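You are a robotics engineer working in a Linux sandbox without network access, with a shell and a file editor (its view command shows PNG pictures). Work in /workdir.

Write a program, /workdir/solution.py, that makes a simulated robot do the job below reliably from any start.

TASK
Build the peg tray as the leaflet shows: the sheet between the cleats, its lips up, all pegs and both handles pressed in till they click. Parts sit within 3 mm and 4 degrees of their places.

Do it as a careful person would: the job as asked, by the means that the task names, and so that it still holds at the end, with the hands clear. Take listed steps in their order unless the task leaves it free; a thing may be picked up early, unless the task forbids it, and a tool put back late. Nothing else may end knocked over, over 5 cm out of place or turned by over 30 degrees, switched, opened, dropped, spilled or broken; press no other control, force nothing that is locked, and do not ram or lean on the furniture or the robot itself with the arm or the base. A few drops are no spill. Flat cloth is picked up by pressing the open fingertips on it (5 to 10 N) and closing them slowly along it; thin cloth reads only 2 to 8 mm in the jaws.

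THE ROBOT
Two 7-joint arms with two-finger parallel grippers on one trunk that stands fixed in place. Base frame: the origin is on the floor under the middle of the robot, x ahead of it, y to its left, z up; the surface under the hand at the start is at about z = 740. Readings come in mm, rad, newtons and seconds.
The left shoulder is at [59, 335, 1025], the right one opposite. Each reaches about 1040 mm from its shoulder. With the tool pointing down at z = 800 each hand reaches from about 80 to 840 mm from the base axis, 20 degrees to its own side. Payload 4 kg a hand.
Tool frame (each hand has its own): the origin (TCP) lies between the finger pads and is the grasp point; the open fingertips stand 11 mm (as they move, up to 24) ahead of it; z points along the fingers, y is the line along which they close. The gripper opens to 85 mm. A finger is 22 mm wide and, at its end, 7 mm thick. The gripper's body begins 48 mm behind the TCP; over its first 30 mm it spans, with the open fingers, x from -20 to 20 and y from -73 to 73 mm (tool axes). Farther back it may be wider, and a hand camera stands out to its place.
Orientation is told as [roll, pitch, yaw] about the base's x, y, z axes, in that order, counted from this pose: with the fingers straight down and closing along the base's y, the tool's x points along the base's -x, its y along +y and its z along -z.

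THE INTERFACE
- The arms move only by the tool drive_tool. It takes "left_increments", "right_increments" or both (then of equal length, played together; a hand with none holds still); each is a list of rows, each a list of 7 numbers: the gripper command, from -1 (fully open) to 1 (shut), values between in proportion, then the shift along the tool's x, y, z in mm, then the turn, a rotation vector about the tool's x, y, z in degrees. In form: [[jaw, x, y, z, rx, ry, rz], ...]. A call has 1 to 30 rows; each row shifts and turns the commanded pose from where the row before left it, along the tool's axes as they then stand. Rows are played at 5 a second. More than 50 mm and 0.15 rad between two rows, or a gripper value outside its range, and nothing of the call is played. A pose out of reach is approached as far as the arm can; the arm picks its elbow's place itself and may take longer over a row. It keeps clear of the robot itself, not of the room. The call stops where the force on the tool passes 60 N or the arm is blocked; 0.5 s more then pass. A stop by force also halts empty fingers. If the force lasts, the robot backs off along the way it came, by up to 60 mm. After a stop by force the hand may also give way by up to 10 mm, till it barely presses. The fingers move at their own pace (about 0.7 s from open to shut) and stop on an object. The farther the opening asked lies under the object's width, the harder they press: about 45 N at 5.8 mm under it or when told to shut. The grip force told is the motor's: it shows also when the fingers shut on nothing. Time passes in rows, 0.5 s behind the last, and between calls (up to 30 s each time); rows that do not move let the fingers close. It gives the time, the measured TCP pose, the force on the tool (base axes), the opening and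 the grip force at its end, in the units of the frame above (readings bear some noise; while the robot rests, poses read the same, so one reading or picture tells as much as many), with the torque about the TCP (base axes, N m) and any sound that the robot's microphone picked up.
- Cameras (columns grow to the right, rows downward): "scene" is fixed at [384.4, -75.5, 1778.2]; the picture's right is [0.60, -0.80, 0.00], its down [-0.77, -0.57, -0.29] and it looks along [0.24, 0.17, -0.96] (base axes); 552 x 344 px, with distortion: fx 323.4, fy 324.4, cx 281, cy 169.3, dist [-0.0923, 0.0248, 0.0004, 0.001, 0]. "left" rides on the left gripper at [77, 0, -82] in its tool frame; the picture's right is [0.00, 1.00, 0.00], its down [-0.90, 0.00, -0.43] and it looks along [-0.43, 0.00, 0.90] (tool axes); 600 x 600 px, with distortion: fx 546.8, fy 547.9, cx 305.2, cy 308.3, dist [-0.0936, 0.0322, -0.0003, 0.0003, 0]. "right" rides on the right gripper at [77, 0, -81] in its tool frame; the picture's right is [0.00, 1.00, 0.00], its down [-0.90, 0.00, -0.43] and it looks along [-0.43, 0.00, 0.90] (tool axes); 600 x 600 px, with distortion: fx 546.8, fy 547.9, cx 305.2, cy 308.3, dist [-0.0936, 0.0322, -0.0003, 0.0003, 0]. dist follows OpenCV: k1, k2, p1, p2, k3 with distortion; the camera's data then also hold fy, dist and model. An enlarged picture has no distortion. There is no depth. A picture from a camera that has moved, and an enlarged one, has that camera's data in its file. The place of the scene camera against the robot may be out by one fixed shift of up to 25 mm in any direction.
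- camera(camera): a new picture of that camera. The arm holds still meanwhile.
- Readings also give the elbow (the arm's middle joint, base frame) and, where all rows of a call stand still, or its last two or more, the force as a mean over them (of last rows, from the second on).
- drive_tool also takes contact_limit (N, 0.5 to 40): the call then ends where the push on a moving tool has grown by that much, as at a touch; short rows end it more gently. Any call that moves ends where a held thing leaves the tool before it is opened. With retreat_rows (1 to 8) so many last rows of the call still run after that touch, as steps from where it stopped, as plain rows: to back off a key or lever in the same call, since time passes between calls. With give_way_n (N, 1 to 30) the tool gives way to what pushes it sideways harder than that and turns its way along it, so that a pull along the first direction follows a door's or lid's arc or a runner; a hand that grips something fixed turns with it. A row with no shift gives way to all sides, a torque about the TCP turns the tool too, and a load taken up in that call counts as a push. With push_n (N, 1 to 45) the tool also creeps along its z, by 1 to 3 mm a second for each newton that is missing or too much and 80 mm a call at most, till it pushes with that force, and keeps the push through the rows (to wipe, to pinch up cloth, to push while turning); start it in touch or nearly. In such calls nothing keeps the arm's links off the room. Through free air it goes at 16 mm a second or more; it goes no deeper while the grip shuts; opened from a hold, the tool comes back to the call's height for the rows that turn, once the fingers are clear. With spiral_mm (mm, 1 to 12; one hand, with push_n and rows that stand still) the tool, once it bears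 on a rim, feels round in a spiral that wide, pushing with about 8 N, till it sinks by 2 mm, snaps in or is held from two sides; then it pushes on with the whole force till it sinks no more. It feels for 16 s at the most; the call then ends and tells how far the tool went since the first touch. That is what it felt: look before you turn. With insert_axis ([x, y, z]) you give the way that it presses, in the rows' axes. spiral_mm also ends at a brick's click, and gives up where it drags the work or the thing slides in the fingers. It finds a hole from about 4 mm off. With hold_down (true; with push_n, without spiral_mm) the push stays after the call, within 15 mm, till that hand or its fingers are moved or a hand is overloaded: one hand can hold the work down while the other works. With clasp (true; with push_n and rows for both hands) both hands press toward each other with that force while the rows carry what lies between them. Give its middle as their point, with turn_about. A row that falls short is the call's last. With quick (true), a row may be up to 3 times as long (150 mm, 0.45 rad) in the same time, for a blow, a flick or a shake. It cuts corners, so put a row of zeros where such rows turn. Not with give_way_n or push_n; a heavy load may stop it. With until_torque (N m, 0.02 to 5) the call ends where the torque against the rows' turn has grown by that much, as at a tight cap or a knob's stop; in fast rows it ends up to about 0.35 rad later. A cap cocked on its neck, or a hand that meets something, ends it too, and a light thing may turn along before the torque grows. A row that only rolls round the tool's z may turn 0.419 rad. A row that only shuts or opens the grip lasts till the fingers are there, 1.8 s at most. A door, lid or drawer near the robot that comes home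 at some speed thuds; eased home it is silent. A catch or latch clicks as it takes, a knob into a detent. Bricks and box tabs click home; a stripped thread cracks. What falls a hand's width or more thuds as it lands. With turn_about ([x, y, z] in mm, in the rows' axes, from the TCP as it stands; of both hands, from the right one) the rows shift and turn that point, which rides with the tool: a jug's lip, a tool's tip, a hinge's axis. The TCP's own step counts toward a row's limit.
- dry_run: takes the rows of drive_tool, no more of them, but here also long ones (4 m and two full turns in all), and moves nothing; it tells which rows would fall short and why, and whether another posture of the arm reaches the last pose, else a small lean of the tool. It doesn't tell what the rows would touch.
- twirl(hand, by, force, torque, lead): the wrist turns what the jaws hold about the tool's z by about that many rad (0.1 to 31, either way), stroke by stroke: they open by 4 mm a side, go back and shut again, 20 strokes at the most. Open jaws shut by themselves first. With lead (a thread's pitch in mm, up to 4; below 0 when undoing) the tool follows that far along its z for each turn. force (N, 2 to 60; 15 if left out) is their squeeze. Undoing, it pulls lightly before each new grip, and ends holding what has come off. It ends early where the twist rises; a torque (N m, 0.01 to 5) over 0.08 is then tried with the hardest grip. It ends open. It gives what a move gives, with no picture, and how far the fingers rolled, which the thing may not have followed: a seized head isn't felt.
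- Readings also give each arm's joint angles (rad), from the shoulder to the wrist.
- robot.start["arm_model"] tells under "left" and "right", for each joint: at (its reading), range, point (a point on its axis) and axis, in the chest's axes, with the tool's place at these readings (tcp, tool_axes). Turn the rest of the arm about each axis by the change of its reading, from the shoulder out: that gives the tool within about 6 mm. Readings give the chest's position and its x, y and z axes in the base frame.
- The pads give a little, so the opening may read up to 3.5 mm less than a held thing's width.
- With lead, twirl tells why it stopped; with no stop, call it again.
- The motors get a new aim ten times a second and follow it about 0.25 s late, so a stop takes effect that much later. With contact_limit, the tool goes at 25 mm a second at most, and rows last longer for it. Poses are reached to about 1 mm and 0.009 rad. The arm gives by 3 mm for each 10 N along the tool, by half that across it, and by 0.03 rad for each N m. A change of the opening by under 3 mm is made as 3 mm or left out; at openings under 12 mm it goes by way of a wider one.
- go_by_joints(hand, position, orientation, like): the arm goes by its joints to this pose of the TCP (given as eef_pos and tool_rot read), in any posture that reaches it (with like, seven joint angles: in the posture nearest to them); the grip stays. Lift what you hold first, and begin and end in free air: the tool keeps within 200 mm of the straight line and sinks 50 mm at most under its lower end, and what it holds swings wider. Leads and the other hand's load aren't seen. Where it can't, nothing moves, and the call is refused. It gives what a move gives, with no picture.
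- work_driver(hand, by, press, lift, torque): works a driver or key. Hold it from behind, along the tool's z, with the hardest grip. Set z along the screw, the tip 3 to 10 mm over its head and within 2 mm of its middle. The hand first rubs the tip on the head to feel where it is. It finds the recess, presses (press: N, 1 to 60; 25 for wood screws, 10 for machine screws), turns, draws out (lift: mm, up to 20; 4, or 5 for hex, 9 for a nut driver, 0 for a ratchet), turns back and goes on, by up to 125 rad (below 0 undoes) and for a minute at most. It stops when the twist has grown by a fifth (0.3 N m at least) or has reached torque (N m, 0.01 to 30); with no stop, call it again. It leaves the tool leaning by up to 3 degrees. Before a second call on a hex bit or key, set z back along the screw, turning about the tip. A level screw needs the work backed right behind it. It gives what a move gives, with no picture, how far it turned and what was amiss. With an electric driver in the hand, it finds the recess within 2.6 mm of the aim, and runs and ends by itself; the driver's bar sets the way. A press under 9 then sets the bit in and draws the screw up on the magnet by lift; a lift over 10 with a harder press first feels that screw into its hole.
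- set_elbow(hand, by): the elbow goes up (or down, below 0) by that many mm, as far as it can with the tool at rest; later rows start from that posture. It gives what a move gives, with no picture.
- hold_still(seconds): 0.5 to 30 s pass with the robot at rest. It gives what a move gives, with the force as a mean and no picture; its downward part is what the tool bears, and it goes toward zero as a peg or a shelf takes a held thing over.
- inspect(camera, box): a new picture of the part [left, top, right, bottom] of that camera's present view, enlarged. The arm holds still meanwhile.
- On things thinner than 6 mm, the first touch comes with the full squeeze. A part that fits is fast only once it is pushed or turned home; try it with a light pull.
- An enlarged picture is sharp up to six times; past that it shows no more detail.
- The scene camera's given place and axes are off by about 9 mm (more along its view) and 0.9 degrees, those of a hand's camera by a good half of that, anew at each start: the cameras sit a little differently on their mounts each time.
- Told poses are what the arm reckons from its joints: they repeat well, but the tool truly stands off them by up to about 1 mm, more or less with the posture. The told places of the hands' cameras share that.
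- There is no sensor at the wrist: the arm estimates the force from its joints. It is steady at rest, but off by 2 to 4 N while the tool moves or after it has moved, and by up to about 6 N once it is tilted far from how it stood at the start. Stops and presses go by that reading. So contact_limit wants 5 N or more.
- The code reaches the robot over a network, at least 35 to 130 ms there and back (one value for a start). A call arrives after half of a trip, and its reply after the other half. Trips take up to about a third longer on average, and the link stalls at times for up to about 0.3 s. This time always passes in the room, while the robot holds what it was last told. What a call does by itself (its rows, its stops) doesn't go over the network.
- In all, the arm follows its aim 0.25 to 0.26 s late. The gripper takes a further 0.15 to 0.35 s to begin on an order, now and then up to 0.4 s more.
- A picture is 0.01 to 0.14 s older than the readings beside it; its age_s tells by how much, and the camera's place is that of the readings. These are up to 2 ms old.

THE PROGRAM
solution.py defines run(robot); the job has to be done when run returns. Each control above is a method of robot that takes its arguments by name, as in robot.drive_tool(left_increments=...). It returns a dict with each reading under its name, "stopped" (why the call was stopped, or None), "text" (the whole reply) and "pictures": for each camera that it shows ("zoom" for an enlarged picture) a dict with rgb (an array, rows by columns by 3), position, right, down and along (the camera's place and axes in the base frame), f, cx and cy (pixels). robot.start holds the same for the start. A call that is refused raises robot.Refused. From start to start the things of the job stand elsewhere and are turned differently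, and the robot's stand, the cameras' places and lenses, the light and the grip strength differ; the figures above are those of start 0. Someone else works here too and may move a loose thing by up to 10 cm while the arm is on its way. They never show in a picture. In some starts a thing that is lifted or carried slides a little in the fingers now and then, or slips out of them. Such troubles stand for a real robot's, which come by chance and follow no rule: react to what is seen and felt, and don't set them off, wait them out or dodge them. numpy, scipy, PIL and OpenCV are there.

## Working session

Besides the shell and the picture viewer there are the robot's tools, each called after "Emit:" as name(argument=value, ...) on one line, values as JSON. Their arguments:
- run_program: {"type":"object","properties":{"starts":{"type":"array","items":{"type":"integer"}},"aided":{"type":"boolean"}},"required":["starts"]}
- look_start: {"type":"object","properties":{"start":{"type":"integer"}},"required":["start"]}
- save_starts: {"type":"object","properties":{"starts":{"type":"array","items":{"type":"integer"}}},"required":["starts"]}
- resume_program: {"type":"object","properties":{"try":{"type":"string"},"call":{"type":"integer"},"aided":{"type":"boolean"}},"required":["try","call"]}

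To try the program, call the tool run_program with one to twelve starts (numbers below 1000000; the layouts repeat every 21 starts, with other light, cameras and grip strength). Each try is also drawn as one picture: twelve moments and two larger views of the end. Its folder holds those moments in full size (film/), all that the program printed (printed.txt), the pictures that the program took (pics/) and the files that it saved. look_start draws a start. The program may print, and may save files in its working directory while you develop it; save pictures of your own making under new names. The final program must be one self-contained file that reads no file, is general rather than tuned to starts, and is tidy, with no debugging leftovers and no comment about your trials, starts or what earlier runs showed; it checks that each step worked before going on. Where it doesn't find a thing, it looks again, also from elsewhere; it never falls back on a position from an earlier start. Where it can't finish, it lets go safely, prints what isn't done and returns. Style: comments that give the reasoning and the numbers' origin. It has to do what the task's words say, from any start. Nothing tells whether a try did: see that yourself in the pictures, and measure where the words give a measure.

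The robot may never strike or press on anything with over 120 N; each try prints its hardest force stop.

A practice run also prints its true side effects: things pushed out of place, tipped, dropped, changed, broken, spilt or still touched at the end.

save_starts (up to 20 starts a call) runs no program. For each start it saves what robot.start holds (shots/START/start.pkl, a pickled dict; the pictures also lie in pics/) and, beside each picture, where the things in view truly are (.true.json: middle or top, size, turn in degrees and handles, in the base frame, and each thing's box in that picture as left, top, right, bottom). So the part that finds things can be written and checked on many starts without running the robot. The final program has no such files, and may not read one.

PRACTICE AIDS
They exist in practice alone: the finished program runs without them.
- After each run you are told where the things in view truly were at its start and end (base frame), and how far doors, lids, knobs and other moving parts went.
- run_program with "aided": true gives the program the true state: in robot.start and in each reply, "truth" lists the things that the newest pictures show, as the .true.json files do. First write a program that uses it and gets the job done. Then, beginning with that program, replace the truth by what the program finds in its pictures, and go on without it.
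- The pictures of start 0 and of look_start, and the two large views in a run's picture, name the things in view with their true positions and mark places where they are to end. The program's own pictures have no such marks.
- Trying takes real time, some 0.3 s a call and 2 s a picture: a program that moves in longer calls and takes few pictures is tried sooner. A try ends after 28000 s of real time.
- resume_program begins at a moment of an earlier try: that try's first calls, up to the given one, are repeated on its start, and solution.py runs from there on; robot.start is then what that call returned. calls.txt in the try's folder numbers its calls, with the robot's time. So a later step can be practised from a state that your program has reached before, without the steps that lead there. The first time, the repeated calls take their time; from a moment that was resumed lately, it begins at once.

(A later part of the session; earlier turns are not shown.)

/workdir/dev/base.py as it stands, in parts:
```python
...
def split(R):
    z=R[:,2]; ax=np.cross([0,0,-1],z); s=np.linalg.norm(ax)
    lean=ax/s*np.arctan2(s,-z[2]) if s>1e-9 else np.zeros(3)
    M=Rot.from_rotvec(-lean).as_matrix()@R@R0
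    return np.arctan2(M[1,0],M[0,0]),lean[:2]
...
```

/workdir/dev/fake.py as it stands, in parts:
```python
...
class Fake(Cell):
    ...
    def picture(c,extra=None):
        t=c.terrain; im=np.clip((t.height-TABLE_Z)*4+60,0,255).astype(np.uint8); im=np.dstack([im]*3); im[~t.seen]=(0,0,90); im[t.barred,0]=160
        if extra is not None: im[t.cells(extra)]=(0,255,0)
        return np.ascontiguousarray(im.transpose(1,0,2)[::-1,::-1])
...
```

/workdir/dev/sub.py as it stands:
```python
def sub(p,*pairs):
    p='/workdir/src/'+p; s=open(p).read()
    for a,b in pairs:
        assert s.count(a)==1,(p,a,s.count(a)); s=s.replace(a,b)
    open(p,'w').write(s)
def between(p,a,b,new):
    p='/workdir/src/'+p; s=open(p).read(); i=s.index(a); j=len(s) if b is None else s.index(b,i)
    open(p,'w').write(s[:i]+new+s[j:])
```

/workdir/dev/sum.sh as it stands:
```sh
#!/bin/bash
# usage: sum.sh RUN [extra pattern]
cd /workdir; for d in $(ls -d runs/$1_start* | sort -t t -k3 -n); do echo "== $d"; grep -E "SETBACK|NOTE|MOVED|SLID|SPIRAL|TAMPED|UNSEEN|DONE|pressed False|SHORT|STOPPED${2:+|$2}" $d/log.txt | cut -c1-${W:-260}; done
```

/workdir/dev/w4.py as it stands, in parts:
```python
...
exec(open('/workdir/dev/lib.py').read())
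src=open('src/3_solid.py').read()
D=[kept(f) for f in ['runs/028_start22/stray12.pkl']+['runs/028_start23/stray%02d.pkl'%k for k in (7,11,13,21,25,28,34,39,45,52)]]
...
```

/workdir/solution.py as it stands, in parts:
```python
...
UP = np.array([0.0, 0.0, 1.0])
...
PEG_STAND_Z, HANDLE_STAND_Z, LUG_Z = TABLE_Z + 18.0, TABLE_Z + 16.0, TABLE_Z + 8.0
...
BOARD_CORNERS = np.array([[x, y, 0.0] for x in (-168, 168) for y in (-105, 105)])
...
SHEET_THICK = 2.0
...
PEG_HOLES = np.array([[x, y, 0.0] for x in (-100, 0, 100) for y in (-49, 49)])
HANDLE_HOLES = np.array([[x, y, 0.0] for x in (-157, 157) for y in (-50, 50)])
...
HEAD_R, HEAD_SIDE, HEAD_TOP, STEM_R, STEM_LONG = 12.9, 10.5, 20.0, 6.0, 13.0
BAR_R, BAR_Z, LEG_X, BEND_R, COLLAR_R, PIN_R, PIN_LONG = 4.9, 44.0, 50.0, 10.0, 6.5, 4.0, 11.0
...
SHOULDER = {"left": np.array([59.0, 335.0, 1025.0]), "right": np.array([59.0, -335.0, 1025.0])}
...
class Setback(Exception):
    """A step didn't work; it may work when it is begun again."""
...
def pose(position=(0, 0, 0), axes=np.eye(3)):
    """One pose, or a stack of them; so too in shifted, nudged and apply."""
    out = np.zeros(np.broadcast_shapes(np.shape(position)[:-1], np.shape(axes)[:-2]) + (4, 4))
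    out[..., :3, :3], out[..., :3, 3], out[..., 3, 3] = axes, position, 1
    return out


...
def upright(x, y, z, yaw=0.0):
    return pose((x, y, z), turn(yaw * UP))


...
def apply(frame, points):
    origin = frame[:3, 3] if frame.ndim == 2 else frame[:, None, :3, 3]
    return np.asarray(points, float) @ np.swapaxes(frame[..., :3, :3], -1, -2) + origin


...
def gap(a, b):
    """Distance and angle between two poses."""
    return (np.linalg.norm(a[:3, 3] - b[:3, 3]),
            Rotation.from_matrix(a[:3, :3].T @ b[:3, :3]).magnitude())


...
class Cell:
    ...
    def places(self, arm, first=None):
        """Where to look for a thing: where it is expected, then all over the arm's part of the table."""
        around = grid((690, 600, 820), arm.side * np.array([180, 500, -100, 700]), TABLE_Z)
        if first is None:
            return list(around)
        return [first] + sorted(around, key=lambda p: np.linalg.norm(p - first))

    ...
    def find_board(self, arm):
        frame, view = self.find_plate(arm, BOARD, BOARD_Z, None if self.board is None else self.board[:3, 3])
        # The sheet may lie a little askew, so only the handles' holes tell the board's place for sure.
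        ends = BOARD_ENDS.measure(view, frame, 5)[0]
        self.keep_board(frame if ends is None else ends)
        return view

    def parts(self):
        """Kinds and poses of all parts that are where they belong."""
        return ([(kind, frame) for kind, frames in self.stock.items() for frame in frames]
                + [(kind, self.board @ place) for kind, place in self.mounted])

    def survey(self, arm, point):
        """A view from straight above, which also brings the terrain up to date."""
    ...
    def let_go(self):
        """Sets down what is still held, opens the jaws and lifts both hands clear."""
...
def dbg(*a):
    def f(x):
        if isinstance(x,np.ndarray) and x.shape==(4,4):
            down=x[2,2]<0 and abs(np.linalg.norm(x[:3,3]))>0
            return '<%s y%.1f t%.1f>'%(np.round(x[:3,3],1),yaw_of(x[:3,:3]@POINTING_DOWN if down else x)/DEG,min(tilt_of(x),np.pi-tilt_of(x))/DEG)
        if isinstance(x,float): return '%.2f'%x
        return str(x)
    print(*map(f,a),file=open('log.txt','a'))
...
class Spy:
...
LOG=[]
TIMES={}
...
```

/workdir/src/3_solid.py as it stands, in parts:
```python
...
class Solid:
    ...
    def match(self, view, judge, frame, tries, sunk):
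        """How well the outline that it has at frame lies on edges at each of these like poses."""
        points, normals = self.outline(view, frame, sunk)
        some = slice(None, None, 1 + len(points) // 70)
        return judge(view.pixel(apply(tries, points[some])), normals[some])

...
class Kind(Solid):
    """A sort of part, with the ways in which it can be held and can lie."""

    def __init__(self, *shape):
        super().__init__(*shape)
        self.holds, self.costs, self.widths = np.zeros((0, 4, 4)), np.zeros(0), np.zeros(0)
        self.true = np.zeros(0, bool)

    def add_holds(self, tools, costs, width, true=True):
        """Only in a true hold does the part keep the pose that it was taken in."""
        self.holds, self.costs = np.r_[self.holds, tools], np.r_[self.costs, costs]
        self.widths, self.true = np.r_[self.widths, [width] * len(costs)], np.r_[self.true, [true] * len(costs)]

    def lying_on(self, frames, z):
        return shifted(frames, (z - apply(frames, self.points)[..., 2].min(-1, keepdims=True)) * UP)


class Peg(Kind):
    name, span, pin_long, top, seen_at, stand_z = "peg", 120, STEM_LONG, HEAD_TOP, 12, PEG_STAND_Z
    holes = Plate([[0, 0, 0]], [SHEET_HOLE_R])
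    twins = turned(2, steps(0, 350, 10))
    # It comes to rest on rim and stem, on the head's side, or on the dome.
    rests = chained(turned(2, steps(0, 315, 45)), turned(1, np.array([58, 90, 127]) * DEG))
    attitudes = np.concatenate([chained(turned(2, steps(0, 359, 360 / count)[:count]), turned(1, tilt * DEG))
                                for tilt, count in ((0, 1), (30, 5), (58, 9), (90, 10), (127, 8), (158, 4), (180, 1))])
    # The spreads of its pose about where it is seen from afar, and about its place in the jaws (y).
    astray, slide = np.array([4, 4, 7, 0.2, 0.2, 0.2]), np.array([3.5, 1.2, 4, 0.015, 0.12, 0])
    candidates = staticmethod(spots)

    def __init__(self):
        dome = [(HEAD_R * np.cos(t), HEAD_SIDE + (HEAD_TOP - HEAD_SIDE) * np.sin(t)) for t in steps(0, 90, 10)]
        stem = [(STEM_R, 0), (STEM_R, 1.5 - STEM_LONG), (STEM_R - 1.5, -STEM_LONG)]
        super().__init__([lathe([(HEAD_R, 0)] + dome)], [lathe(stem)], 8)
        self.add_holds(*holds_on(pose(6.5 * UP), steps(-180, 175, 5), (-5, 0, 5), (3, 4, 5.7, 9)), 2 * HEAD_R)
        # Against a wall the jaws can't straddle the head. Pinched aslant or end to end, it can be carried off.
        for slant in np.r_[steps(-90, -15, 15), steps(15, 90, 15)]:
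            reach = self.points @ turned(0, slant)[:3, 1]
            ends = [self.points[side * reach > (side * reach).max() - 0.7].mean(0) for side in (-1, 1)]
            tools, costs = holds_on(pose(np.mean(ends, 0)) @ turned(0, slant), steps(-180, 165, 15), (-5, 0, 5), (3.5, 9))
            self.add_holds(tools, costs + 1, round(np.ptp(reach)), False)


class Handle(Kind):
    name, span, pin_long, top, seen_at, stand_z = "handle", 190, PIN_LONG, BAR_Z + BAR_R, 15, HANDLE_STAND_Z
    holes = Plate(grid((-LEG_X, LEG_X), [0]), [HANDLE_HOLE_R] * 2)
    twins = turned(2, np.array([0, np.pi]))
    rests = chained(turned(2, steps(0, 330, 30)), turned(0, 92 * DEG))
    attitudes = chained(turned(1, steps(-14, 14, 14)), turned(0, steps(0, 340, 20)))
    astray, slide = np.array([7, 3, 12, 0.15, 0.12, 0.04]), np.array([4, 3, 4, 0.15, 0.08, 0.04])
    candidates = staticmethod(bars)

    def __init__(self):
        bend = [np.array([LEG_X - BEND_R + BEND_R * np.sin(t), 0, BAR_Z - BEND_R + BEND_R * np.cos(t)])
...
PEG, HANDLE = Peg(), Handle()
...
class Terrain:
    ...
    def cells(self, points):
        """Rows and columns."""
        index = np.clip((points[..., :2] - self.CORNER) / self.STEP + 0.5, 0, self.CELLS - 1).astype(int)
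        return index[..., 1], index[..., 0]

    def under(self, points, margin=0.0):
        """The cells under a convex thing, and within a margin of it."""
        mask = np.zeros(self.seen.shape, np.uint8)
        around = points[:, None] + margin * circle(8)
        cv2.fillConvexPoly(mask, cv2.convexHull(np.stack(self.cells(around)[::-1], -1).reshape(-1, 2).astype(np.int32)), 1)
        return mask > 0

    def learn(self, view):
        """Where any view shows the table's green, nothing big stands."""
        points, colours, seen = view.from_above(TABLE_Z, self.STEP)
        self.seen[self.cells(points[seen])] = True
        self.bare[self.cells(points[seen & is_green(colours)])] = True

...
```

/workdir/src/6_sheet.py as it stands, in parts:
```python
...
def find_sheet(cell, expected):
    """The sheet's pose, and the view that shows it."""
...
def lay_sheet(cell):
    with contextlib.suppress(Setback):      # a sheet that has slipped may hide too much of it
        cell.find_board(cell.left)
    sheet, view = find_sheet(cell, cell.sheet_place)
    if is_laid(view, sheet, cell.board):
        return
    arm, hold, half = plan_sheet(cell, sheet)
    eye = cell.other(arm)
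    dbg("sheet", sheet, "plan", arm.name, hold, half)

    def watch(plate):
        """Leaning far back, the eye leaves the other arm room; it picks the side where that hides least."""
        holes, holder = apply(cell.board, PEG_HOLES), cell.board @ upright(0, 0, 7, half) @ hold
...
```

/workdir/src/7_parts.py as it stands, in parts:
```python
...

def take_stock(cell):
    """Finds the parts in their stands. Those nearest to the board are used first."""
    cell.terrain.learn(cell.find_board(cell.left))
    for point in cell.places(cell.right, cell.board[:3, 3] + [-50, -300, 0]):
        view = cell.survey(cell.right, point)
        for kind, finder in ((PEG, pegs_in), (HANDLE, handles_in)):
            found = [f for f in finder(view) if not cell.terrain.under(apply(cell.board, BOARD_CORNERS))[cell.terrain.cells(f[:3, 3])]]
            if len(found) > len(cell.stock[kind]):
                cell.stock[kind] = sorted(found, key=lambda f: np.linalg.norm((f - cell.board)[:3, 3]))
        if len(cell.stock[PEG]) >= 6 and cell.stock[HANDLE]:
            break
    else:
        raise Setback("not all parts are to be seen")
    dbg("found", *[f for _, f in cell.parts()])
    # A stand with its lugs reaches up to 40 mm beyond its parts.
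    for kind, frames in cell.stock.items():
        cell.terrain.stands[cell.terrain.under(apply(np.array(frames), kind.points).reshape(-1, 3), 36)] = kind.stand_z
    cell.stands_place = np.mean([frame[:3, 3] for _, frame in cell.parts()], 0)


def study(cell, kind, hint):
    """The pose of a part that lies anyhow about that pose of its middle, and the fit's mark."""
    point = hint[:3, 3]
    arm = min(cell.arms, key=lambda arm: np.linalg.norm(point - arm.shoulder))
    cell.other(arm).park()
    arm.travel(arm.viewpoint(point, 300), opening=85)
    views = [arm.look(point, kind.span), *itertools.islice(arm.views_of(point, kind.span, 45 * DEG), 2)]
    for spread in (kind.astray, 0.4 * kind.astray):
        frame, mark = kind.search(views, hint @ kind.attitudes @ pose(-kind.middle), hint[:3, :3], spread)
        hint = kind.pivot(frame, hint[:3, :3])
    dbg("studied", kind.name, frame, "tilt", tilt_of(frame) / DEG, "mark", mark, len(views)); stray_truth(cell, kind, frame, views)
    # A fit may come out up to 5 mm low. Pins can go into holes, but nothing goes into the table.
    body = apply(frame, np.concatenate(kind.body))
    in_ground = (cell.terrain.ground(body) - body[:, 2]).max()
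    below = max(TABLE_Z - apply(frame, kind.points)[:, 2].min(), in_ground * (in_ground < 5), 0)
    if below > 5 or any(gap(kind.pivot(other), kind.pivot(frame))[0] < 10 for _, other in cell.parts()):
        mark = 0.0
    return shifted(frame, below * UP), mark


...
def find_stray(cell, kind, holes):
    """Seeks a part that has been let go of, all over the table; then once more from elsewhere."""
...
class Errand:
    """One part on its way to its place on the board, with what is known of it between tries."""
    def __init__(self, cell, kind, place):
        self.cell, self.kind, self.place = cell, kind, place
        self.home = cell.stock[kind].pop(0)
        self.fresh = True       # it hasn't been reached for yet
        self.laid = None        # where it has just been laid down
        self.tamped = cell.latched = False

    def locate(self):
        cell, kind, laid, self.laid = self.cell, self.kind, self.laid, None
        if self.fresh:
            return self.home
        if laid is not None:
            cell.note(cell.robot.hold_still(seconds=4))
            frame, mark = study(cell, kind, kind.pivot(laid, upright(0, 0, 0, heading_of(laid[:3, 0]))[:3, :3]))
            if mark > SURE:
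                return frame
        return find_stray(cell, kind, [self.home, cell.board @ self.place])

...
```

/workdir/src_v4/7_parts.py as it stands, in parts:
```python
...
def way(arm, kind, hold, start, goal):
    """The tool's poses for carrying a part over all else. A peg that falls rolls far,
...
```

View /tmp/a.png

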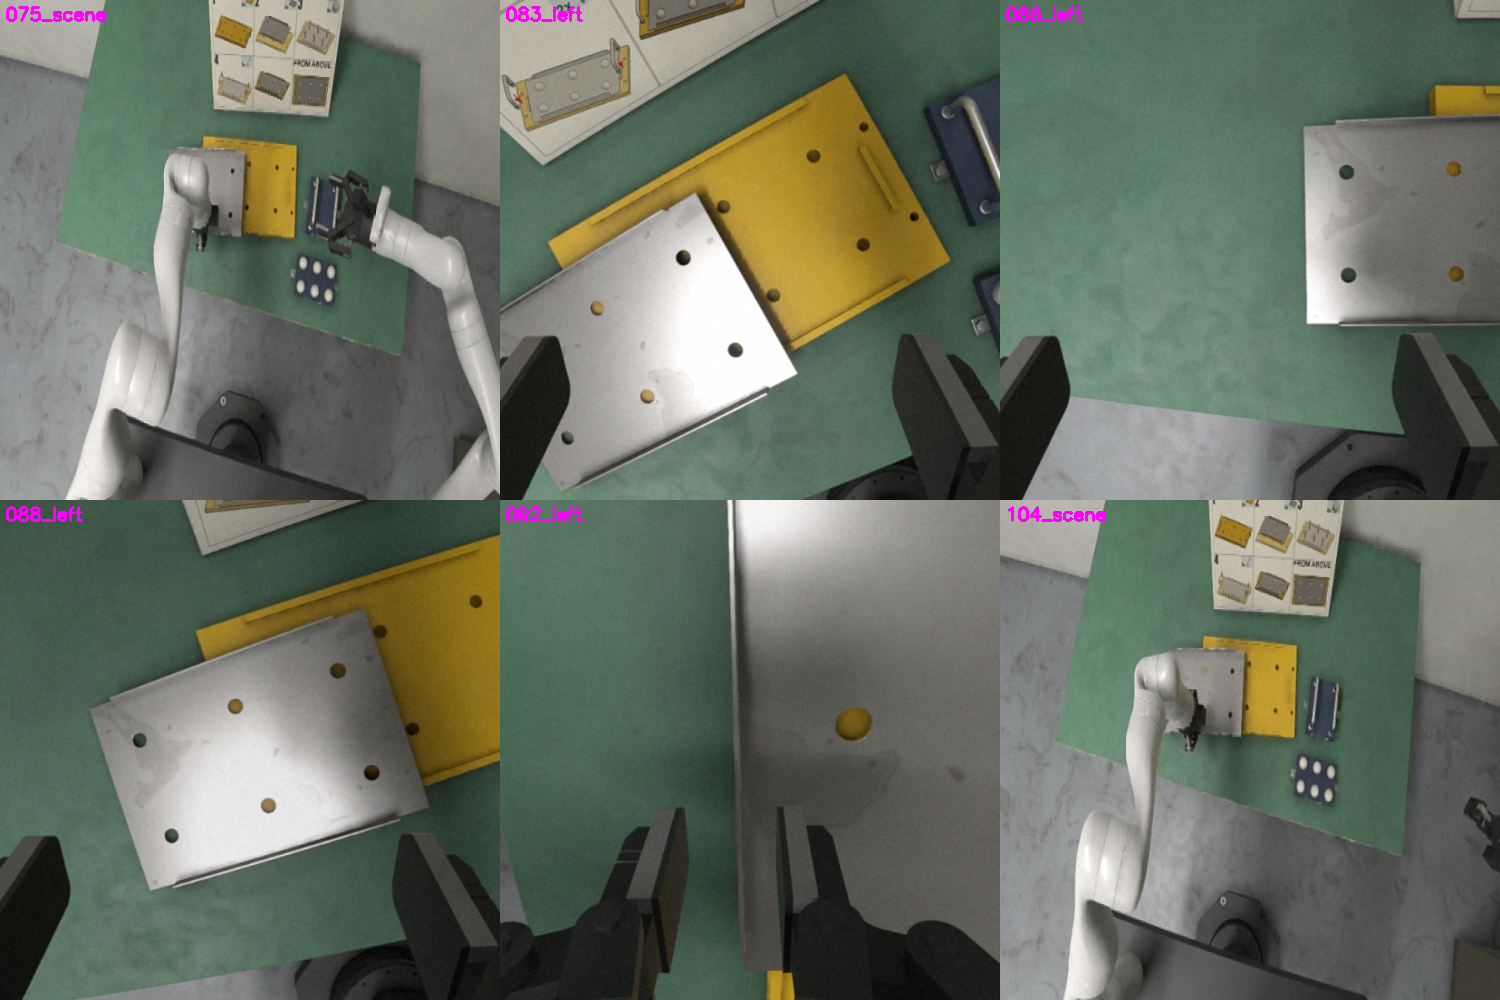

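```bash
cd /workdir; export OMP_NUM_THREADS=1 OPENBLAS_NUM_THREADS=1; cat > src/9_run.py <<'E'


# ---------------------------------------------------------------- the whole job

def persist(cell, name, tries, step, *arguments):
    """Does a step, and begins it again after a setback or while it gives False; False where it can't be done."""
    while tries > 0:
        try:
            if step(*arguments) is not False:
                return True
            tries -= 1
        except Exception as why:    # a refused call or a fit that breaks down is a setback too
            tries -= getattr(why, "tries", 1)
            print(f"{name}: {why}")
            dbg("SETBACK", name, why, cell.robot.n, "" if isinstance(why, Setback) else "CRASH " + __import__("traceback").format_exc()); cell.robot.camera(camera="scene")
            for _ in range(3):
                with contextlib.suppress(Setback, cell.robot.Refused):
                    cell.let_go()
                    break
    return False


def prepare(cell):
    """Calibrates both cameras on the bare board, and lays the sheet."""
    if not all(persist(cell, f"{arm.name} camera", 3, cell.calibrate, arm) for arm in (cell.right, cell.left)):
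        return False
    dbg("state", __import__("pickle").dump((cell.board, cell.left.mount, cell.right.mount, cell.left.mount_error, cell.right.mount_error), open("state.pkl", "wb")))
    return persist(cell, "sheet", 10, lay_sheet, cell)


def mount(cell, kind, places):
    """Mounts the parts of one kind. One that has strayed and can't be had is tried again
    after the others, for they may have been in the way."""
    def clicks(errand):
        cell.latched = False
        dbg("PART", len(cell.mounted) + 1, cell.robot.n, cell.reply["time_s"])
        persist(cell, kind.name, 14, errand.advance)
        if cell.latched:
            cell.mounted.append((kind, errand.place))
        return cell.latched

    errands = (Errand(cell, kind, place) for place in places)
    for _ in range(2):
        errands = [errand for errand in errands if not clicks(errand)]


def run(robot):
    robot = Spy(robot)
    cell = Cell(robot)
    laid = prepare(cell)
    if laid and persist(cell, "parts", 2, take_stock, cell):
        mount(cell, PEG, [pose(hole + SHEET_THICK * UP) for hole in PEG_HOLES])
        # The handles lie to the right, so the far one goes in first and the other needn't cross it.
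        far = np.sign((cell.board[:3, 3] - SHOULDER["right"]) @ cell.board[:3, 0]) or 1
        mount(cell, HANDLE, [upright(end * HANDLE_HOLES[-1, 0], 0, 0, np.pi / 2) for end in (far, -far)])
    for arm in cell.arms:
        persist(cell, f"{arm.name} arm", 2, arm.park)
    missing = {kind: kind.count - sum(other is kind for other, _ in cell.mounted) for kind in (PEG, HANDLE)}
    undone = ["the sheet"] * (not laid) + [f"{n} of {kind.count} {kind.name}s" for kind, n in missing.items() if n]
    print("Not done: " + ", ".join(undone) if undone else "The tray is built.")
    dbg("DONE", not undone, cell.reply["time_s"], TIMES, __import__("time").process_time())
E
cat > /tmp/ed.py <<'E'
exec(open('/workdir/dev/sub.py').read())
sub('3_solid.py',('''    name, span, pin_long, top, seen_at, stand_z = "peg", 120, STEM_LONG, HEAD_TOP, 12, PEG_STAND_Z
''','''    name, count, pin_long, top, stand_z = "peg", 6, STEM_LONG, HEAD_TOP, PEG_STAND_Z
    span, seen_at = 120, 12
'''),('''    name, span, pin_long, top, seen_at, stand_z = "handle", 190, PIN_LONG, BAR_Z + BAR_R, 15, HANDLE_STAND_Z
''','''    name, count, pin_long, top, stand_z = "handle", 2, PIN_LONG, BAR_Z + BAR_R, HANDLE_STAND_Z
    span, seen_at = 190, 15
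'''),('''    """A sort of part, with the ways in which it can be held and can lie."""
''','''    """A sort of part, with the ways in which it can be held and can lie. Each sort gives:
    span: the width of an enlarged picture of it;  seen_at: its usual height over the ground;
    holes: those that it goes into;  twins: the turns that leave it looking the same;
    rests: the ways in which it is laid down;  attitudes: those from which a fit is begun;
    astray, slide: the spreads of its pose where it is seen from afar, and in the jaws (y);
    candidates: what finds its like in a picture."""
'''),('''    # The spreads of its pose about where it is seen from afar, and about its place in the jaws (y).
''',''))
between('7_parts.py','def take_stock(cell):','def study(','''def take_stock(cell):
    """Finds the parts in their stands. Those nearest to the board are used first."""
    terrain = cell.terrain
    terrain.learn(cell.find_board(cell.left))
    tray = terrain.under(apply(cell.board, BOARD_CORNERS))
    for point in cell.places(cell.right, cell.board[:3, 3] + [-50, -300, 0]):
        view = cell.survey(cell.right, point)
        for kind, finder in ((PEG, pegs_in), (HANDLE, handles_in)):
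            found = [frame for frame in finder(view) if not tray[terrain.cells(frame[:3, 3])]]
            if len(found) > len(cell.stock[kind]):
                cell.stock[kind] = sorted(found, key=lambda frame: gap(frame, cell.board)[0])
        if all(len(frames) >= kind.count for kind, frames in cell.stock.items()):
            break
    if not cell.parts():
        raise Setback("none is to be seen")
    dbg("found", *[f for _, f in cell.parts()])
    # A stand with its lugs reaches up to 36 mm beyond its parts.
    for kind, frames in cell.stock.items():
        if frames:
            terrain.stands[terrain.under(np.concatenate(apply(np.array(frames), kind.points)), 36)] = kind.stand_z
    cell.stands_place = np.mean([frame[:3, 3] for _, frame in cell.parts()], 0)


''')
sub('7_parts.py',('''        self.home = cell.stock[kind].pop(0)
        self.fresh = True       # it hasn't been reached for yet
        self.laid = None        # where it has just been laid down
        self.tamped = cell.latched = False
''','''        self.home = cell.stock[kind].pop(0) if cell.stock[kind] else None
        self.fresh = self.home is not None      # it is in its stand and hasn't been reached for yet
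        self.laid = None                        # where it has just been laid down
        self.tamped = False
'''),('''find_stray(cell, kind, [self.home, cell.board @ self.place])''','''find_stray(cell, kind, [cell.board @ self.place] + [self.home] * (self.home is not None))'''))
sub('6_sheet.py',('''    sheet, view = find_sheet(cell, cell.sheet_place)
''','''    if cell.sheet_place is None:
        cell.sheet_place = cell.board[:3, 3] + [0, 350, 0]      # the search begins beside the board
    sheet, view = find_sheet(cell, cell.sheet_place)
'''))
E
python3 /tmp/ed.py; cat > dev/final.py <<'E'
# builds the final program: the sources without their debugging lines
import glob,re,sys
out=[]
for f in sorted(glob.glob('/workdir/src/[1-9]*.py')):
    for l in open(f).read().split('\n'):
        if re.match(r'\s*(dbg\(|show\(|LOG\.|robot = Spy)',l): continue
        out.append(l)
s='\n'.join(out)
s=re.sub(r'\n{4,}','\n\n\n',s); s=re.sub(r'\n+(# -{20})',r'\n\n\n\1',s).rstrip()+'\n'
bad=re.findall(r'.*(?:dbg|show\(|LOG|Spy|truth|pickle|__import__).*',s); assert not bad,bad
open(sys.argv[1] if len(sys.argv)>1 else '/workdir/solution.py','w').write(s)
E
python3 dev/final.py /tmp/final.py; wc /tmp/final.py; awk 'length>120{print FILENAME":"FNR": "length}' /tmp/final.py | wc -l; python3 -m pyflakes /tmp/final.py; dev/mk.sh
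```

```text
 1840 11763 90657 /tmp/final.py
12
python3.13: No module named pyflakes
```

Emit:
run_program(starts=[39,47,48,49,50,51,52,53,54,55,56,57], aided=true)

```text
start 39: the program ran to its end; ended at 994 s after 487 calls; force stops 0; side effects: none; picture: runs/038_start39/film.png
truly, at the start (base frame, mm): tray board middle [677.0, 202.0, 750.0], turned 71.0 degrees; facing sheet middle [709.0, 561.0, 749.0], turned -177.0 degrees; locating peg middle [555.0, -52.0, 761.0], turned -90.0 degrees; locating peg middle [555.0, -100.0, 761.0], turned -90.0 degrees; locating peg middle [555.0, -148.0, 761.0], turned -90.0 degrees; locating peg middle [605.0, -52.0, 761.0], turned -90.0 degrees; locating peg middle [605.0, -100.0, 761.0], turned -90.0 degrees; locating peg middle [605.0, -148.0, 761.0], turned -90.0 degrees; carrying handle middle [740.0, -65.0, 775.0], turned -90.0 degrees; carrying handle middle [740.0, -135.0, 775.0], turned -90.0 degrees
truly, at the end (base frame, mm): tray board middle [677.0, 200.0, 750.0], turned 71.0 degrees; facing sheet middle [677.0, 200.0, 765.0], turned -109.0 degrees; locating peg middle [598.0, 121.0, 762.0], turned -72.0 degrees; locating peg middle [631.0, 216.0, 762.0], turned -145.0 degrees; locating peg middle [663.0, 311.0, 762.0], turned -44.0 degrees; locating peg middle [691.0, 90.0, 761.0], turned -69.0 degrees; locating peg middle [724.0, 185.0, 761.0], turned -56.0 degrees; locating peg middle [756.0, 279.0, 761.0], turned -60.0 degrees; carrying handle middle [728.0, 349.0, 775.0], turned -109.0 degrees; carrying handle middle [627.0, 52.0, 775.0], turned -109.0 degrees
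peg: it slipped out of the jaws
The tray is built.

start 47: the program ran to its end; ended at 1133 s after 528 calls; force stops 0; side effects: none; picture: runs/038_start47/film.png
truly, at the start (base frame, mm): tray board middle [671.0, 146.0, 750.0], turned -2.0 degrees; facing sheet middle [744.0, 428.0, 749.0], turned -3.0 degrees; locating peg middle [555.0, -152.0, 761.0], turned -90.0 degrees; locating peg middle [555.0, -200.0, 761.0], turned -90.0 degrees; locating peg middle [555.0, -248.0, 761.0], turned -90.0 degrees; locating peg middle [605.0, -152.0, 761.0], turned -90.0 degrees; locating peg middle [605.0, -200.0, 761.0], turned -90.0 degrees; locating peg middle [605.0, -248.0, 761.0], turned -90.0 degrees; carrying handle middle [740.0, -165.0, 775.0], turned -90.0 degrees; carrying handle middle [740.0, -235.0, 775.0], turned -90.0 degrees
truly, at the end (base frame, mm): tray board middle [671.0, 146.0, 750.0], turned -2.0 degrees; facing sheet middle [671.0, 146.0, 765.0], turned -2.0 degrees; locating peg middle [573.0, 198.0, 762.0], turned -61.0 degrees; locating peg middle [673.0, 195.0, 761.0], turned -54.0 degrees; locating peg middle [773.0, 192.0, 761.0], turned -24.0 degrees; locating peg middle [570.0, 100.0, 761.0], turned -71.0 degrees; locating peg middle [670.0, 97.0, 762.0], turned -63.0 degrees; locating peg middle [770.0, 94.0, 762.0], turned -64.0 degrees; carrying handle middle [828.0, 141.0, 775.0], turned -2.0 degrees; carrying handle middle [514.0, 151.0, 775.0], turned -2.0 degrees
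peg: it slipped out of the jaws
peg: the right arm can't reach there
The tray is built.

start 48: the program ran to its end; ended at 733 s after 404 calls; force stops 0; side effects: none; picture: runs/038_start48/film.png
truly, at the start (base frame, mm): tray board middle [679.0, 174.0, 750.0], turned 145.0 degrees; facing sheet middle [732.0, 572.0, 749.0], turned -170.0 degrees; locating peg middle [555.0, -52.0, 761.0], turned -90.0 degrees; locating peg middle [555.0, -100.0, 761.0], turned -90.0 degrees; locating peg middle [555.0, -148.0, 761.0], turned -90.0 degrees; locating peg middle [605.0, -52.0, 761.0], turned -90.0 degrees; locating peg middle [605.0, -100.0, 761.0], turned -90.0 degrees; locating peg middle [605.0, -148.0, 761.0], turned -90.0 degrees; carrying handle middle [740.0, -65.0, 775.0], turned -90.0 degrees; carrying handle middle [740.0, -135.0, 775.0], turned -90.0 degrees
truly, at the end (base frame, mm): tray board middle [680.0, 173.0, 750.0], turned 145.0 degrees; facing sheet middle [679.0, 173.0, 765.0], turned 145.0 degrees; locating peg middle [734.0, 76.0, 761.0], turned -77.0 degrees; locating peg middle [652.0, 133.0, 762.0], turned -68.0 degrees; locating peg middle [570.0, 189.0, 761.0], turned -64.0 degrees; locating peg middle [790.0, 156.0, 761.0], turned -74.0 degrees; locating peg middle [708.0, 213.0, 761.0], turned -64.0 degrees; locating peg middle [625.0, 270.0, 762.0], turned -54.0 degrees; carrying handle middle [809.0, 84.0, 775.0], turned -35.0 degrees; carrying handle middle [551.0, 262.0, 775.0], turned -35.0 degrees
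The tray is built.

start 49: the program ran to its end; ended at 697 s after 388 calls; force stops 0; side effects: none; picture: runs/038_start49/film.png
truly, at the start (base frame, mm): tray board middle [698.0, 247.0, 750.0], turned -18.0 degrees; facing sheet middle [727.0, 528.0, 749.0], turned 173.0 degrees; locating peg middle [555.0, -2.0, 761.0], turned -90.0 degrees; locating peg middle [555.0, -50.0, 761.0], turned -90.0 degrees; locating peg middle [555.0, -98.0, 761.0], turned -90.0 degrees; locating peg middle [605.0, -2.0, 761.0], turned -90.0 degrees; locating peg middle [605.0, -50.0, 761.0], turned -90.0 degrees; locating peg middle [605.0, -98.0, 761.0], turned -90.0 degrees; carrying handle middle [740.0, -15.0, 775.0], turned -90.0 degrees; carrying handle middle [740.0, -85.0, 775.0], turned -90.0 degrees
truly, at the end (base frame, mm): tray board middle [699.0, 249.0, 750.0], turned -18.0 degrees; facing sheet middle [699.0, 249.0, 765.0], turned 162.0 degrees; locating peg middle [779.0, 172.0, 761.0], turned -73.0 degrees; locating peg middle [684.0, 202.0, 761.0], turned -58.0 degrees; locating peg middle [589.0, 233.0, 761.0], turned -56.0 degrees; locating peg middle [809.0, 265.0, 761.0], turned -68.0 degrees; locating peg middle [714.0, 296.0, 761.0], turned -58.0 degrees; locating peg middle [618.0, 326.0, 762.0], turned -47.0 degrees; carrying handle middle [848.0, 201.0, 775.0], turned -18.0 degrees; carrying handle middle [549.0, 297.0, 775.0], turned -18.0 degrees
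The tray is built.

start 50: the program ran to its end; ended at 795 s after 436 calls; force stops 0; side effects: none; picture: runs/038_start50/film.png
truly, at the start (base frame, mm): tray board middle [738.0, 173.0, 750.0], turned -22.0 degrees; facing sheet middle [758.0, 534.0, 749.0], turned -41.0 degrees; locating peg middle [605.0, -102.0, 761.0], turned -90.0 degrees; locating peg middle [605.0, -150.0, 761.0], turned -90.0 degrees; locating peg middle [605.0, -198.0, 761.0], turned -90.0 degrees; locating peg middle [655.0, -102.0, 761.0], turned -90.0 degrees; locating peg middle [655.0, -150.0, 761.0], turned -90.0 degrees; locating peg middle [655.0, -198.0, 761.0], turned -90.0 degrees; carrying handle middle [790.0, -115.0, 775.0], turned -90.0 degrees; carrying handle middle [790.0, -185.0, 775.0], turned -90.0 degrees
truly, at the end (base frame, mm): tray board middle [739.0, 173.0, 750.0], turned -22.0 degrees; facing sheet middle [739.0, 172.0, 765.0], turned -22.0 degrees; locating peg middle [813.0, 90.0, 762.0], turned -70.0 degrees; locating peg middle [720.0, 127.0, 761.0], turned -73.0 degrees; locating peg middle [628.0, 165.0, 762.0], turned -63.0 degrees; locating peg middle [850.0, 180.0, 762.0], turned -60.0 degrees; locating peg middle [757.0, 218.0, 762.0], turned -60.0 degrees; locating peg middle [664.0, 256.0, 762.0], turned -64.0 degrees; carrying handle middle [884.0, 114.0, 775.0], turned -22.0 degrees; carrying handle middle [593.0, 232.0, 775.0], turned -22.0 degrees
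sheet: the sheet doesn't lie between the cleats
The tray is built.

start 51: the program ran to its end; ended at 708 s after 395 calls; force stops 0; side effects: none; picture: runs/038_start51/film.png
truly, at the start (base frame, mm): tray board middle [639.0, 195.0, 750.0], turned -81.0 degrees; facing sheet middle [694.0, 549.0, 749.0], turned 9.0 degrees; locating peg middle [555.0, -52.0, 761.0], turned -90.0 degrees; locating peg middle [555.0, -100.0, 761.0], turned -90.0 degrees; locating peg middle [555.0, -148.0, 761.0], turned -90.0 degrees; locating peg middle [605.0, -52.0, 761.0], turned -90.0 degrees; locating peg middle [605.0, -100.0, 761.0], turned -90.0 degrees; locating peg middle [605.0, -148.0, 761.0], turned -90.0 degrees; carrying handle middle [740.0, -65.0, 775.0], turned -90.0 degrees; carrying handle middle [740.0, -135.0, 775.0], turned -90.0 degrees
truly, at the end (base frame, mm): tray board middle [639.0, 195.0, 750.0], turned -80.0 degrees; facing sheet middle [639.0, 195.0, 765.0], turned 100.0 degrees; locating peg middle [608.0, 88.0, 761.0], turned -71.0 degrees; locating peg middle [591.0, 187.0, 762.0], turned -69.0 degrees; locating peg middle [574.0, 285.0, 761.0], turned -59.0 degrees; locating peg middle [704.0, 105.0, 762.0], turned -69.0 degrees; locating peg middle [687.0, 203.0, 761.0], turned -59.0 degrees; locating peg middle [671.0, 302.0, 762.0], turned -50.0 degrees; carrying handle middle [613.0, 350.0, 775.0], turned -80.0 degrees; carrying handle middle [666.0, 40.0, 775.0], turned -80.0 degrees
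The tray is built.

start 52: the program ran to its end; ended at 722 s after 399 calls; force stops 0; side effects: none; picture: runs/038_start52/film.png
truly, at the start (base frame, mm): tray board middle [682.0, 126.0, 750.0], turned 10.0 degrees; facing sheet middle [687.0, 440.0, 749.0], turned 16.0 degrees; locating peg middle [555.0, -102.0, 761.0], turned -90.0 degrees; locating peg middle [555.0, -150.0, 761.0], turned -90.0 degrees; locating peg middle [555.0, -198.0, 761.0], turned -90.0 degrees; locating peg middle [605.0, -102.0, 761.0], turned -90.0 degrees; locating peg middle [605.0, -150.0, 761.0], turned -90.0 degrees; locating peg middle [605.0, -198.0, 761.0], turned -90.0 degrees; carrying handle middle [740.0, -115.0, 775.0], turned -90.0 degrees; carrying handle middle [740.0, -185.0, 775.0], turned -90.0 degrees
truly, at the end (base frame, mm): tray board middle [683.0, 126.0, 750.0], turned 9.0 degrees; facing sheet middle [682.0, 126.0, 765.0], turned 9.0 degrees; locating peg middle [576.0, 159.0, 761.0], turned -68.0 degrees; locating peg middle [675.0, 175.0, 762.0], turned -52.0 degrees; locating peg middle [774.0, 191.0, 761.0], turned -51.0 degrees; locating peg middle [592.0, 62.0, 761.0], turned -70.0 degrees; locating peg middle [691.0, 78.0, 761.0], turned -69.0 degrees; locating peg middle [789.0, 94.0, 761.0], turned -70.0 degrees; carrying handle middle [838.0, 152.0, 775.0], turned 9.0 degrees; carrying handle middle [528.0, 101.0, 775.0], turned 9.0 degrees
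The tray is built.

start 53: the program ran to its end; ended at 699 s after 388 calls; force stops 0; side effects: none; picture: runs/038_start53/film.png
truly, at the start (base frame, mm): tray board middle [743.0, 156.0, 750.0], turned 15.0 degrees; facing sheet middle [771.0, 458.0, 749.0], turned 21.0 degrees; locating peg middle [605.0, -102.0, 761.0], turned -90.0 degrees; locating peg middle [605.0, -150.0, 761.0], turned -90.0 degrees; locating peg middle [605.0, -198.0, 761.0], turned -90.0 degrees; locating peg middle [655.0, -102.0, 761.0], turned -90.0 degrees; locating peg middle [655.0, -150.0, 761.0], turned -90.0 degrees; locating peg middle [655.0, -198.0, 761.0], turned -90.0 degrees; carrying handle middle [790.0, -115.0, 775.0], turned -90.0 degrees; carrying handle middle [790.0, -185.0, 775.0], turned -90.0 degrees
truly, at the end (base frame, mm): tray board middle [744.0, 157.0, 750.0], turned 15.0 degrees; facing sheet middle [744.0, 157.0, 765.0], turned 15.0 degrees; locating peg middle [634.0, 179.0, 761.0], turned -65.0 degrees; locating peg middle [731.0, 204.0, 761.0], turned -62.0 degrees; locating peg middle [828.0, 230.0, 761.0], turned -54.0 degrees; locating peg middle [659.0, 84.0, 761.0], turned -76.0 degrees; locating peg middle [756.0, 110.0, 762.0], turned -63.0 degrees; locating peg middle [853.0, 135.0, 761.0], turned -64.0 degrees; carrying handle middle [895.0, 197.0, 775.0], turned 15.0 degrees; carrying handle middle [592.0, 117.0, 775.0], turned 15.0 degrees
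The tray is built.

start 54: the program ran to its end; ended at 1074 s after 576 calls; force stops 0; side effects: none; picture: runs/038_start54/film.png
truly, at the start (base frame, mm): tray board middle [711.0, 255.0, 750.0], turned -92.0 degrees; facing sheet middle [738.0, 602.0, 749.0], turned 6.0 degrees; locating peg middle [555.0, -52.0, 761.0], turned -90.0 degrees; locating peg middle [555.0, -100.0, 761.0], turned -90.0 degrees; locating peg middle [555.0, -148.0, 761.0], turned -90.0 degrees; locating peg middle [605.0, -52.0, 761.0], turned -90.0 degrees; locating peg middle [605.0, -100.0, 761.0], turned -90.0 degrees; locating peg middle [605.0, -148.0, 761.0], turned -90.0 degrees; carrying handle middle [740.0, -65.0, 775.0], turned -90.0 degrees; carrying handle middle [740.0, -135.0, 775.0], turned -90.0 degrees
truly, at the end (base frame, mm): tray board middle [711.0, 259.0, 750.0], turned -92.0 degrees; facing sheet middle [711.0, 259.0, 765.0], turned -92.0 degrees; locating peg middle [659.0, 161.0, 762.0], turned -61.0 degrees; locating peg middle [662.0, 261.0, 761.0], turned -61.0 degrees; locating peg middle [664.0, 361.0, 761.0], turned -49.0 degrees; locating peg middle [757.0, 158.0, 761.0], turned -61.0 degrees; locating peg middle [759.0, 258.0, 762.0], turned -51.0 degrees; locating peg middle [762.0, 358.0, 762.0], turned -51.0 degrees; carrying handle middle [715.0, 416.0, 775.0], turned -91.0 degrees; carrying handle middle [706.0, 102.0, 775.0], turned -92.0 degrees
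The tray is built.

start 55: the program ran to its end; ended at 736 s after 409 calls; force stops 0; side effects: none; picture: runs/038_start55/film.png
truly, at the start (base frame, mm): tray board middle [719.0, 179.0, 750.0], turned 102.0 degrees; facing sheet middle [725.0, 514.0, 749.0], turned -14.0 degrees; locating peg middle [555.0, -52.0, 761.0], turned -90.0 degrees; locating peg middle [555.0, -100.0, 761.0], turned -90.0 degrees; locating peg middle [555.0, -148.0, 761.0], turned -90.0 degrees; locating peg middle [605.0, -52.0, 761.0], turned -90.0 degrees; locating peg middle [605.0, -100.0, 761.0], turned -90.0 degrees; locating peg middle [605.0, -148.0, 761.0], turned -90.0 degrees; carrying handle middle [740.0, -65.0, 775.0], turned -90.0 degrees; carrying handle middle [740.0, -135.0, 775.0], turned -90.0 degrees
truly, at the end (base frame, mm): tray board middle [720.0, 179.0, 750.0], turned 103.0 degrees; facing sheet middle [720.0, 180.0, 765.0], turned -77.0 degrees; locating peg middle [694.0, 71.0, 761.0], turned -84.0 degrees; locating peg middle [672.0, 169.0, 761.0], turned -64.0 degrees; locating peg middle [650.0, 266.0, 762.0], turned -51.0 degrees; locating peg middle [790.0, 93.0, 762.0], turned -64.0 degrees; locating peg middle [767.0, 190.0, 761.0], turned -54.0 degrees; locating peg middle [746.0, 288.0, 761.0], turned -57.0 degrees; carrying handle middle [685.0, 333.0, 775.0], turned -77.0 degrees; carrying handle middle [754.0, 26.0, 775.0], turned -77.0 degrees
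sheet: the sheet isn't where it was
The tray is built.

start 56: the program ran to its end; ended at 725 s after 386 calls; force stops 0; side effects: none; picture: runs/038_start56/film.png
truly, at the start (base frame, mm): tray board middle [694.0, 180.0, 750.0], turned 7.0 degrees; facing sheet middle [692.0, 449.0, 749.0], turned 175.0 degrees; locating peg middle [555.0, -2.0, 761.0], turned -90.0 degrees; locating peg middle [555.0, -50.0, 761.0], turned -90.0 degrees; locating peg middle [555.0, -98.0, 761.0], turned -90.0 degrees; locating peg middle [605.0, -2.0, 761.0], turned -90.0 degrees; locating peg middle [605.0, -50.0, 761.0], turned -90.0 degrees; locating peg middle [605.0, -98.0, 761.0], turned -90.0 degrees; carrying handle middle [740.0, -15.0, 775.0], turned -90.0 degrees; carrying handle middle [740.0, -85.0, 775.0], turned -90.0 degrees
truly, at the end (base frame, mm): tray board middle [695.0, 181.0, 750.0], turned 7.0 degrees; facing sheet middle [695.0, 180.0, 765.0], turned -173.0 degrees; locating peg middle [590.0, 218.0, 761.0], turned -73.0 degrees; locating peg middle [689.0, 229.0, 762.0], turned -68.0 degrees; locating peg middle [788.0, 241.0, 761.0], turned -52.0 degrees; locating peg middle [601.0, 120.0, 762.0], turned -84.0 degrees; locating peg middle [700.0, 132.0, 761.0], turned -63.0 degrees; locating peg middle [800.0, 144.0, 761.0], turned -63.0 degrees; carrying handle middle [851.0, 199.0, 775.0], turned 7.0 degrees; carrying handle middle [539.0, 163.0, 775.0], turned 7.0 degrees
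The tray is built.

start 57: the program ran to its end; ended at 944 s after 502 calls; force stops 0; side effects: none; picture: runs/038_start57/film.png
truly, at the start (base frame, mm): tray board middle [737.0, 67.0, 750.0], turned 97.0 degrees; facing sheet middle [686.0, 496.0, 749.0], turned -44.0 degrees; locating peg middle [555.0, -152.0, 761.0], turned -90.0 degrees; locating peg middle [555.0, -200.0, 761.0], turned -90.0 degrees; locating peg middle [555.0, -248.0, 761.0], turned -90.0 degrees; locating peg middle [605.0, -152.0, 761.0], turned -90.0 degrees; locating peg middle [605.0, -200.0, 761.0], turned -90.0 degrees; locating peg middle [605.0, -248.0, 761.0], turned -90.0 degrees; carrying handle middle [740.0, -165.0, 775.0], turned -90.0 degrees; carrying handle middle [740.0, -235.0, 775.0], turned -90.0 degrees
truly, at the end (base frame, mm): tray board middle [738.0, 67.0, 750.0], turned 97.0 degrees; facing sheet middle [738.0, 66.0, 765.0], turned -83.0 degrees; locating peg middle [702.0, -39.0, 762.0], turned -97.0 degrees; locating peg middle [689.0, 61.0, 761.0], turned -69.0 degrees; locating peg middle [676.0, 160.0, 762.0], turned -55.0 degrees; locating peg middle [799.0, -26.0, 761.0], turned -86.0 degrees; locating peg middle [786.0, 73.0, 761.0], turned -71.0 degrees; locating peg middle [774.0, 172.0, 762.0], turned -54.0 degrees; carrying handle middle [718.0, 223.0, 775.0], turned -82.0 degrees; carrying handle middle [758.0, -89.0, 775.0], turned -83.0 degrees
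The tray is built.
```

```bash
cd /workdir; W=230 dev/sum.sh 038 "WRONG" | grep -v "^DONE"
```

```text
== runs/038_start39
      NOTE [220 drive_tool 416.4] stopped in row 3 (left hand): the held thing left the tool; the commanded pose is now the measured one
   STOPPED l 416.40 <[630.  215.6 796.9] y171.2 t0.3> aim-err [0. 0. 0.] F [0.6, -0.5, -0.2] o 12.00 ['stopped in row 3 (left hand): the held thing left the tool; the commanded pose is now the measured one']
      NOTE [222 drive_tool 421.4] stopped in row 13 (left hand): the held thing left the tool; the commanded pose is now the measured one
SETBACK peg it slipped out of the jaws 222 
watched 2 mark 0.60 in seat <[ 0.1 -0.6 21.5] y0.0 t1.3> slid <[-3.1 -0.6 -5.5] y0.0 t1.2> SLID
== runs/038_start47
      NOTE [285 drive_tool 513.4] stopped in row 15 (left hand): the held thing left the tool; the commanded pose is now the measured one
SETBACK peg it slipped out of the jaws 285 
   SHORT r 645.60 <[ 659.5 -338.4  789.6] y146.0 t16.9> aim-err [0. 0. 0.] F [0.6, -0.1, 1.6] o 25.20 ['right hand out of reach, approached as far as the arm can: row 11 (row 11: joint 7 at its end (1 is at the shoulder); short by
SETBACK peg the right arm can't reach there 336 
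== runs/038_start48
== runs/038_start49
== runs/038_start50
UNSEEN
SETBACK sheet the sheet doesn't lie between the cleats 71 
== runs/038_start51
== runs/038_start52
watched 2 mark 0.65 in seat <[ 3.2 -0.7 25.9] y-0.5 t2.0> slid <[ 3.5 -2.   0.6] y-0.4 t2.0> SLID
== runs/038_start53
== runs/038_start54
   #7 true-found [-1.03 -2.81  2.03] tilt 0 0.56 WRONG
pressed False 10.9/-2,-0,1 9.4/-3,0,3 9.3/-3,0,6 9.2/-3,1,10 9.2/-3,1,14 at <[-0.9 -0.2  9.2] y0.1 t0.5>
   #8 true-found [-0.28 -2.57  2.23] tilt 1 0.04 WRONG
pressed False 10.7/-2,1,2 8.8/-3,1,3 8.7/-2,0,6 8.7/-4,0,10 at <[-0.9 -0.1  8.7] y-0.1 t0.6>
   #9 true-found [-1.21 -2.74  1.9 ] tilt 1 0.28 WRONG
   SPIRAL l 711.50 <[710.3 411.6 816.5] y177.8 t18.6> aim-err [0. 0. 0.] F [-0.9, -1.9, 6.9] o 9.70 ['the left tool went since the first touch: [-2.4, 1.8, -4.2]']
pressed False 11.1/-1,0,1 9.6/-1,-1,2 9.1/-2,-1,6 8.8/-3,-1,9 8.7/-3,-0,13 4.7/-4,-1,12 4.6/-4,-1,16 4.3/-5,-1,20 4.3/-4,-1,24 3.0/-4,-1,25 at <[ 0.8 -0.5  3. ] y-1.4 t1.1>
watched 1 mark 0.57 in seat <[ 1.3  1.1 25.5] y0.7 t1.3> slid <[0.4 0.4 6. ] y-0.1 t1.2> SLID
      NOTE [426 drive_tool 765.3] stopped in row 2 (left hand): it sank and bears again, or is held from two sides; the commanded pose is now the measured one
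   SPIRAL l 765.30 <[717.6 413.6 808.1] y-178.0 t17.4> aim-err [0. 0. 0.] F [-0.6, 0.3, 2.2] o 9.70 ['the left tool went since the first touch: [4.3, 3.8, -6.3]', 'stopped in row 2 (left hand): it sank and bears again, or is held 
pressed False 11.0/-1,0,1 9.0/-2,0,3 9.1/-1,0,7 9.1/-2,0,10 2.4/-2,0,6 2.0/-1,1,10 1.9/-4,1,13 1.8/-2,0,16 1.6/-1,1,19 1.6/-4,1,23 1.3/-1,1,26 at <[-5.9 -4.7  1.3] y2.4 t0.5>
TAMPED left <[719.9 413.3 829.3] y-83.2 t10.0> False 12.5/-1,1,1 9.4/-1,-0,2 7.7/-1,-0,1 6.1/-1,0,4 6.0/-3,0,8 5.9/-3,-0,12 5.8/-4,0,16 5.8/-4,-0,18 5.7/-4,0,21 5.6/-6,0,25 5.6/-6,-0,28 5.4/-6,-0,32 5.4/-6,-0,35 5.3/-6,-0,39 5.2/-
== runs/038_start55
      MOVED [35] facing sheet [725. 514. 749.] [768. 538. 749.] -13.00
SETBACK sheet the sheet isn't where it was 35 
== runs/038_start56
== runs/038_start57
watched 1 mark 0.67 in seat <[-3.3 -6.1 20. ] y-1.0 t0.3> slid <[-1.7 -2.7 -4.9] y-0.9 t0.6> SLID
   #7 true-found [-1.27 -2.32  5.03] tilt 0 0.35 WRONG
pressed False 11.0/-0,1,1 7.9/0,-0,2 6.4/2,-2,5 6.2/-0,-1,8 6.2/-1,-0,11 6.1/-1,-0,14 6.0/-2,-1,18 6.0/-2,-1,21 5.8/-2,-2,24 5.5/-2,-1,28 at <[-1.9  1.   5.5] y0.4 t1.9>
   #8 true-found [-1.38 -2.24  5.12] tilt 2 1.41 WRONG
pressed False 10.9/1,0,2 7.6/0,0,2 6.1/0,-1,4 6.0/-2,-0,8 5.9/-1,-0,10 5.8/-3,0,15 5.8/-3,0,19 5.9/-2,0,22 5.8/-4,0,26 at <[-1.5  1.2  5.8] y0.0 t1.4>
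TAMPED left <[720.8 222.  829.3] y-99.7 t10.0> False 13.2/1,1,2 11.2/1,0,3 11.1/1,1,7 11.0/-1,1,11 10.8/-3,1,14 10.8/-3,2,18 10.8/-3,2,19 10.7/-3,2,23 10.6/-2,1,26 10.6/-3,1,30 10.5/-4,2,33 10.4/-5,0,36 10.4/-6,0,39 10.3/-5,1,43
```

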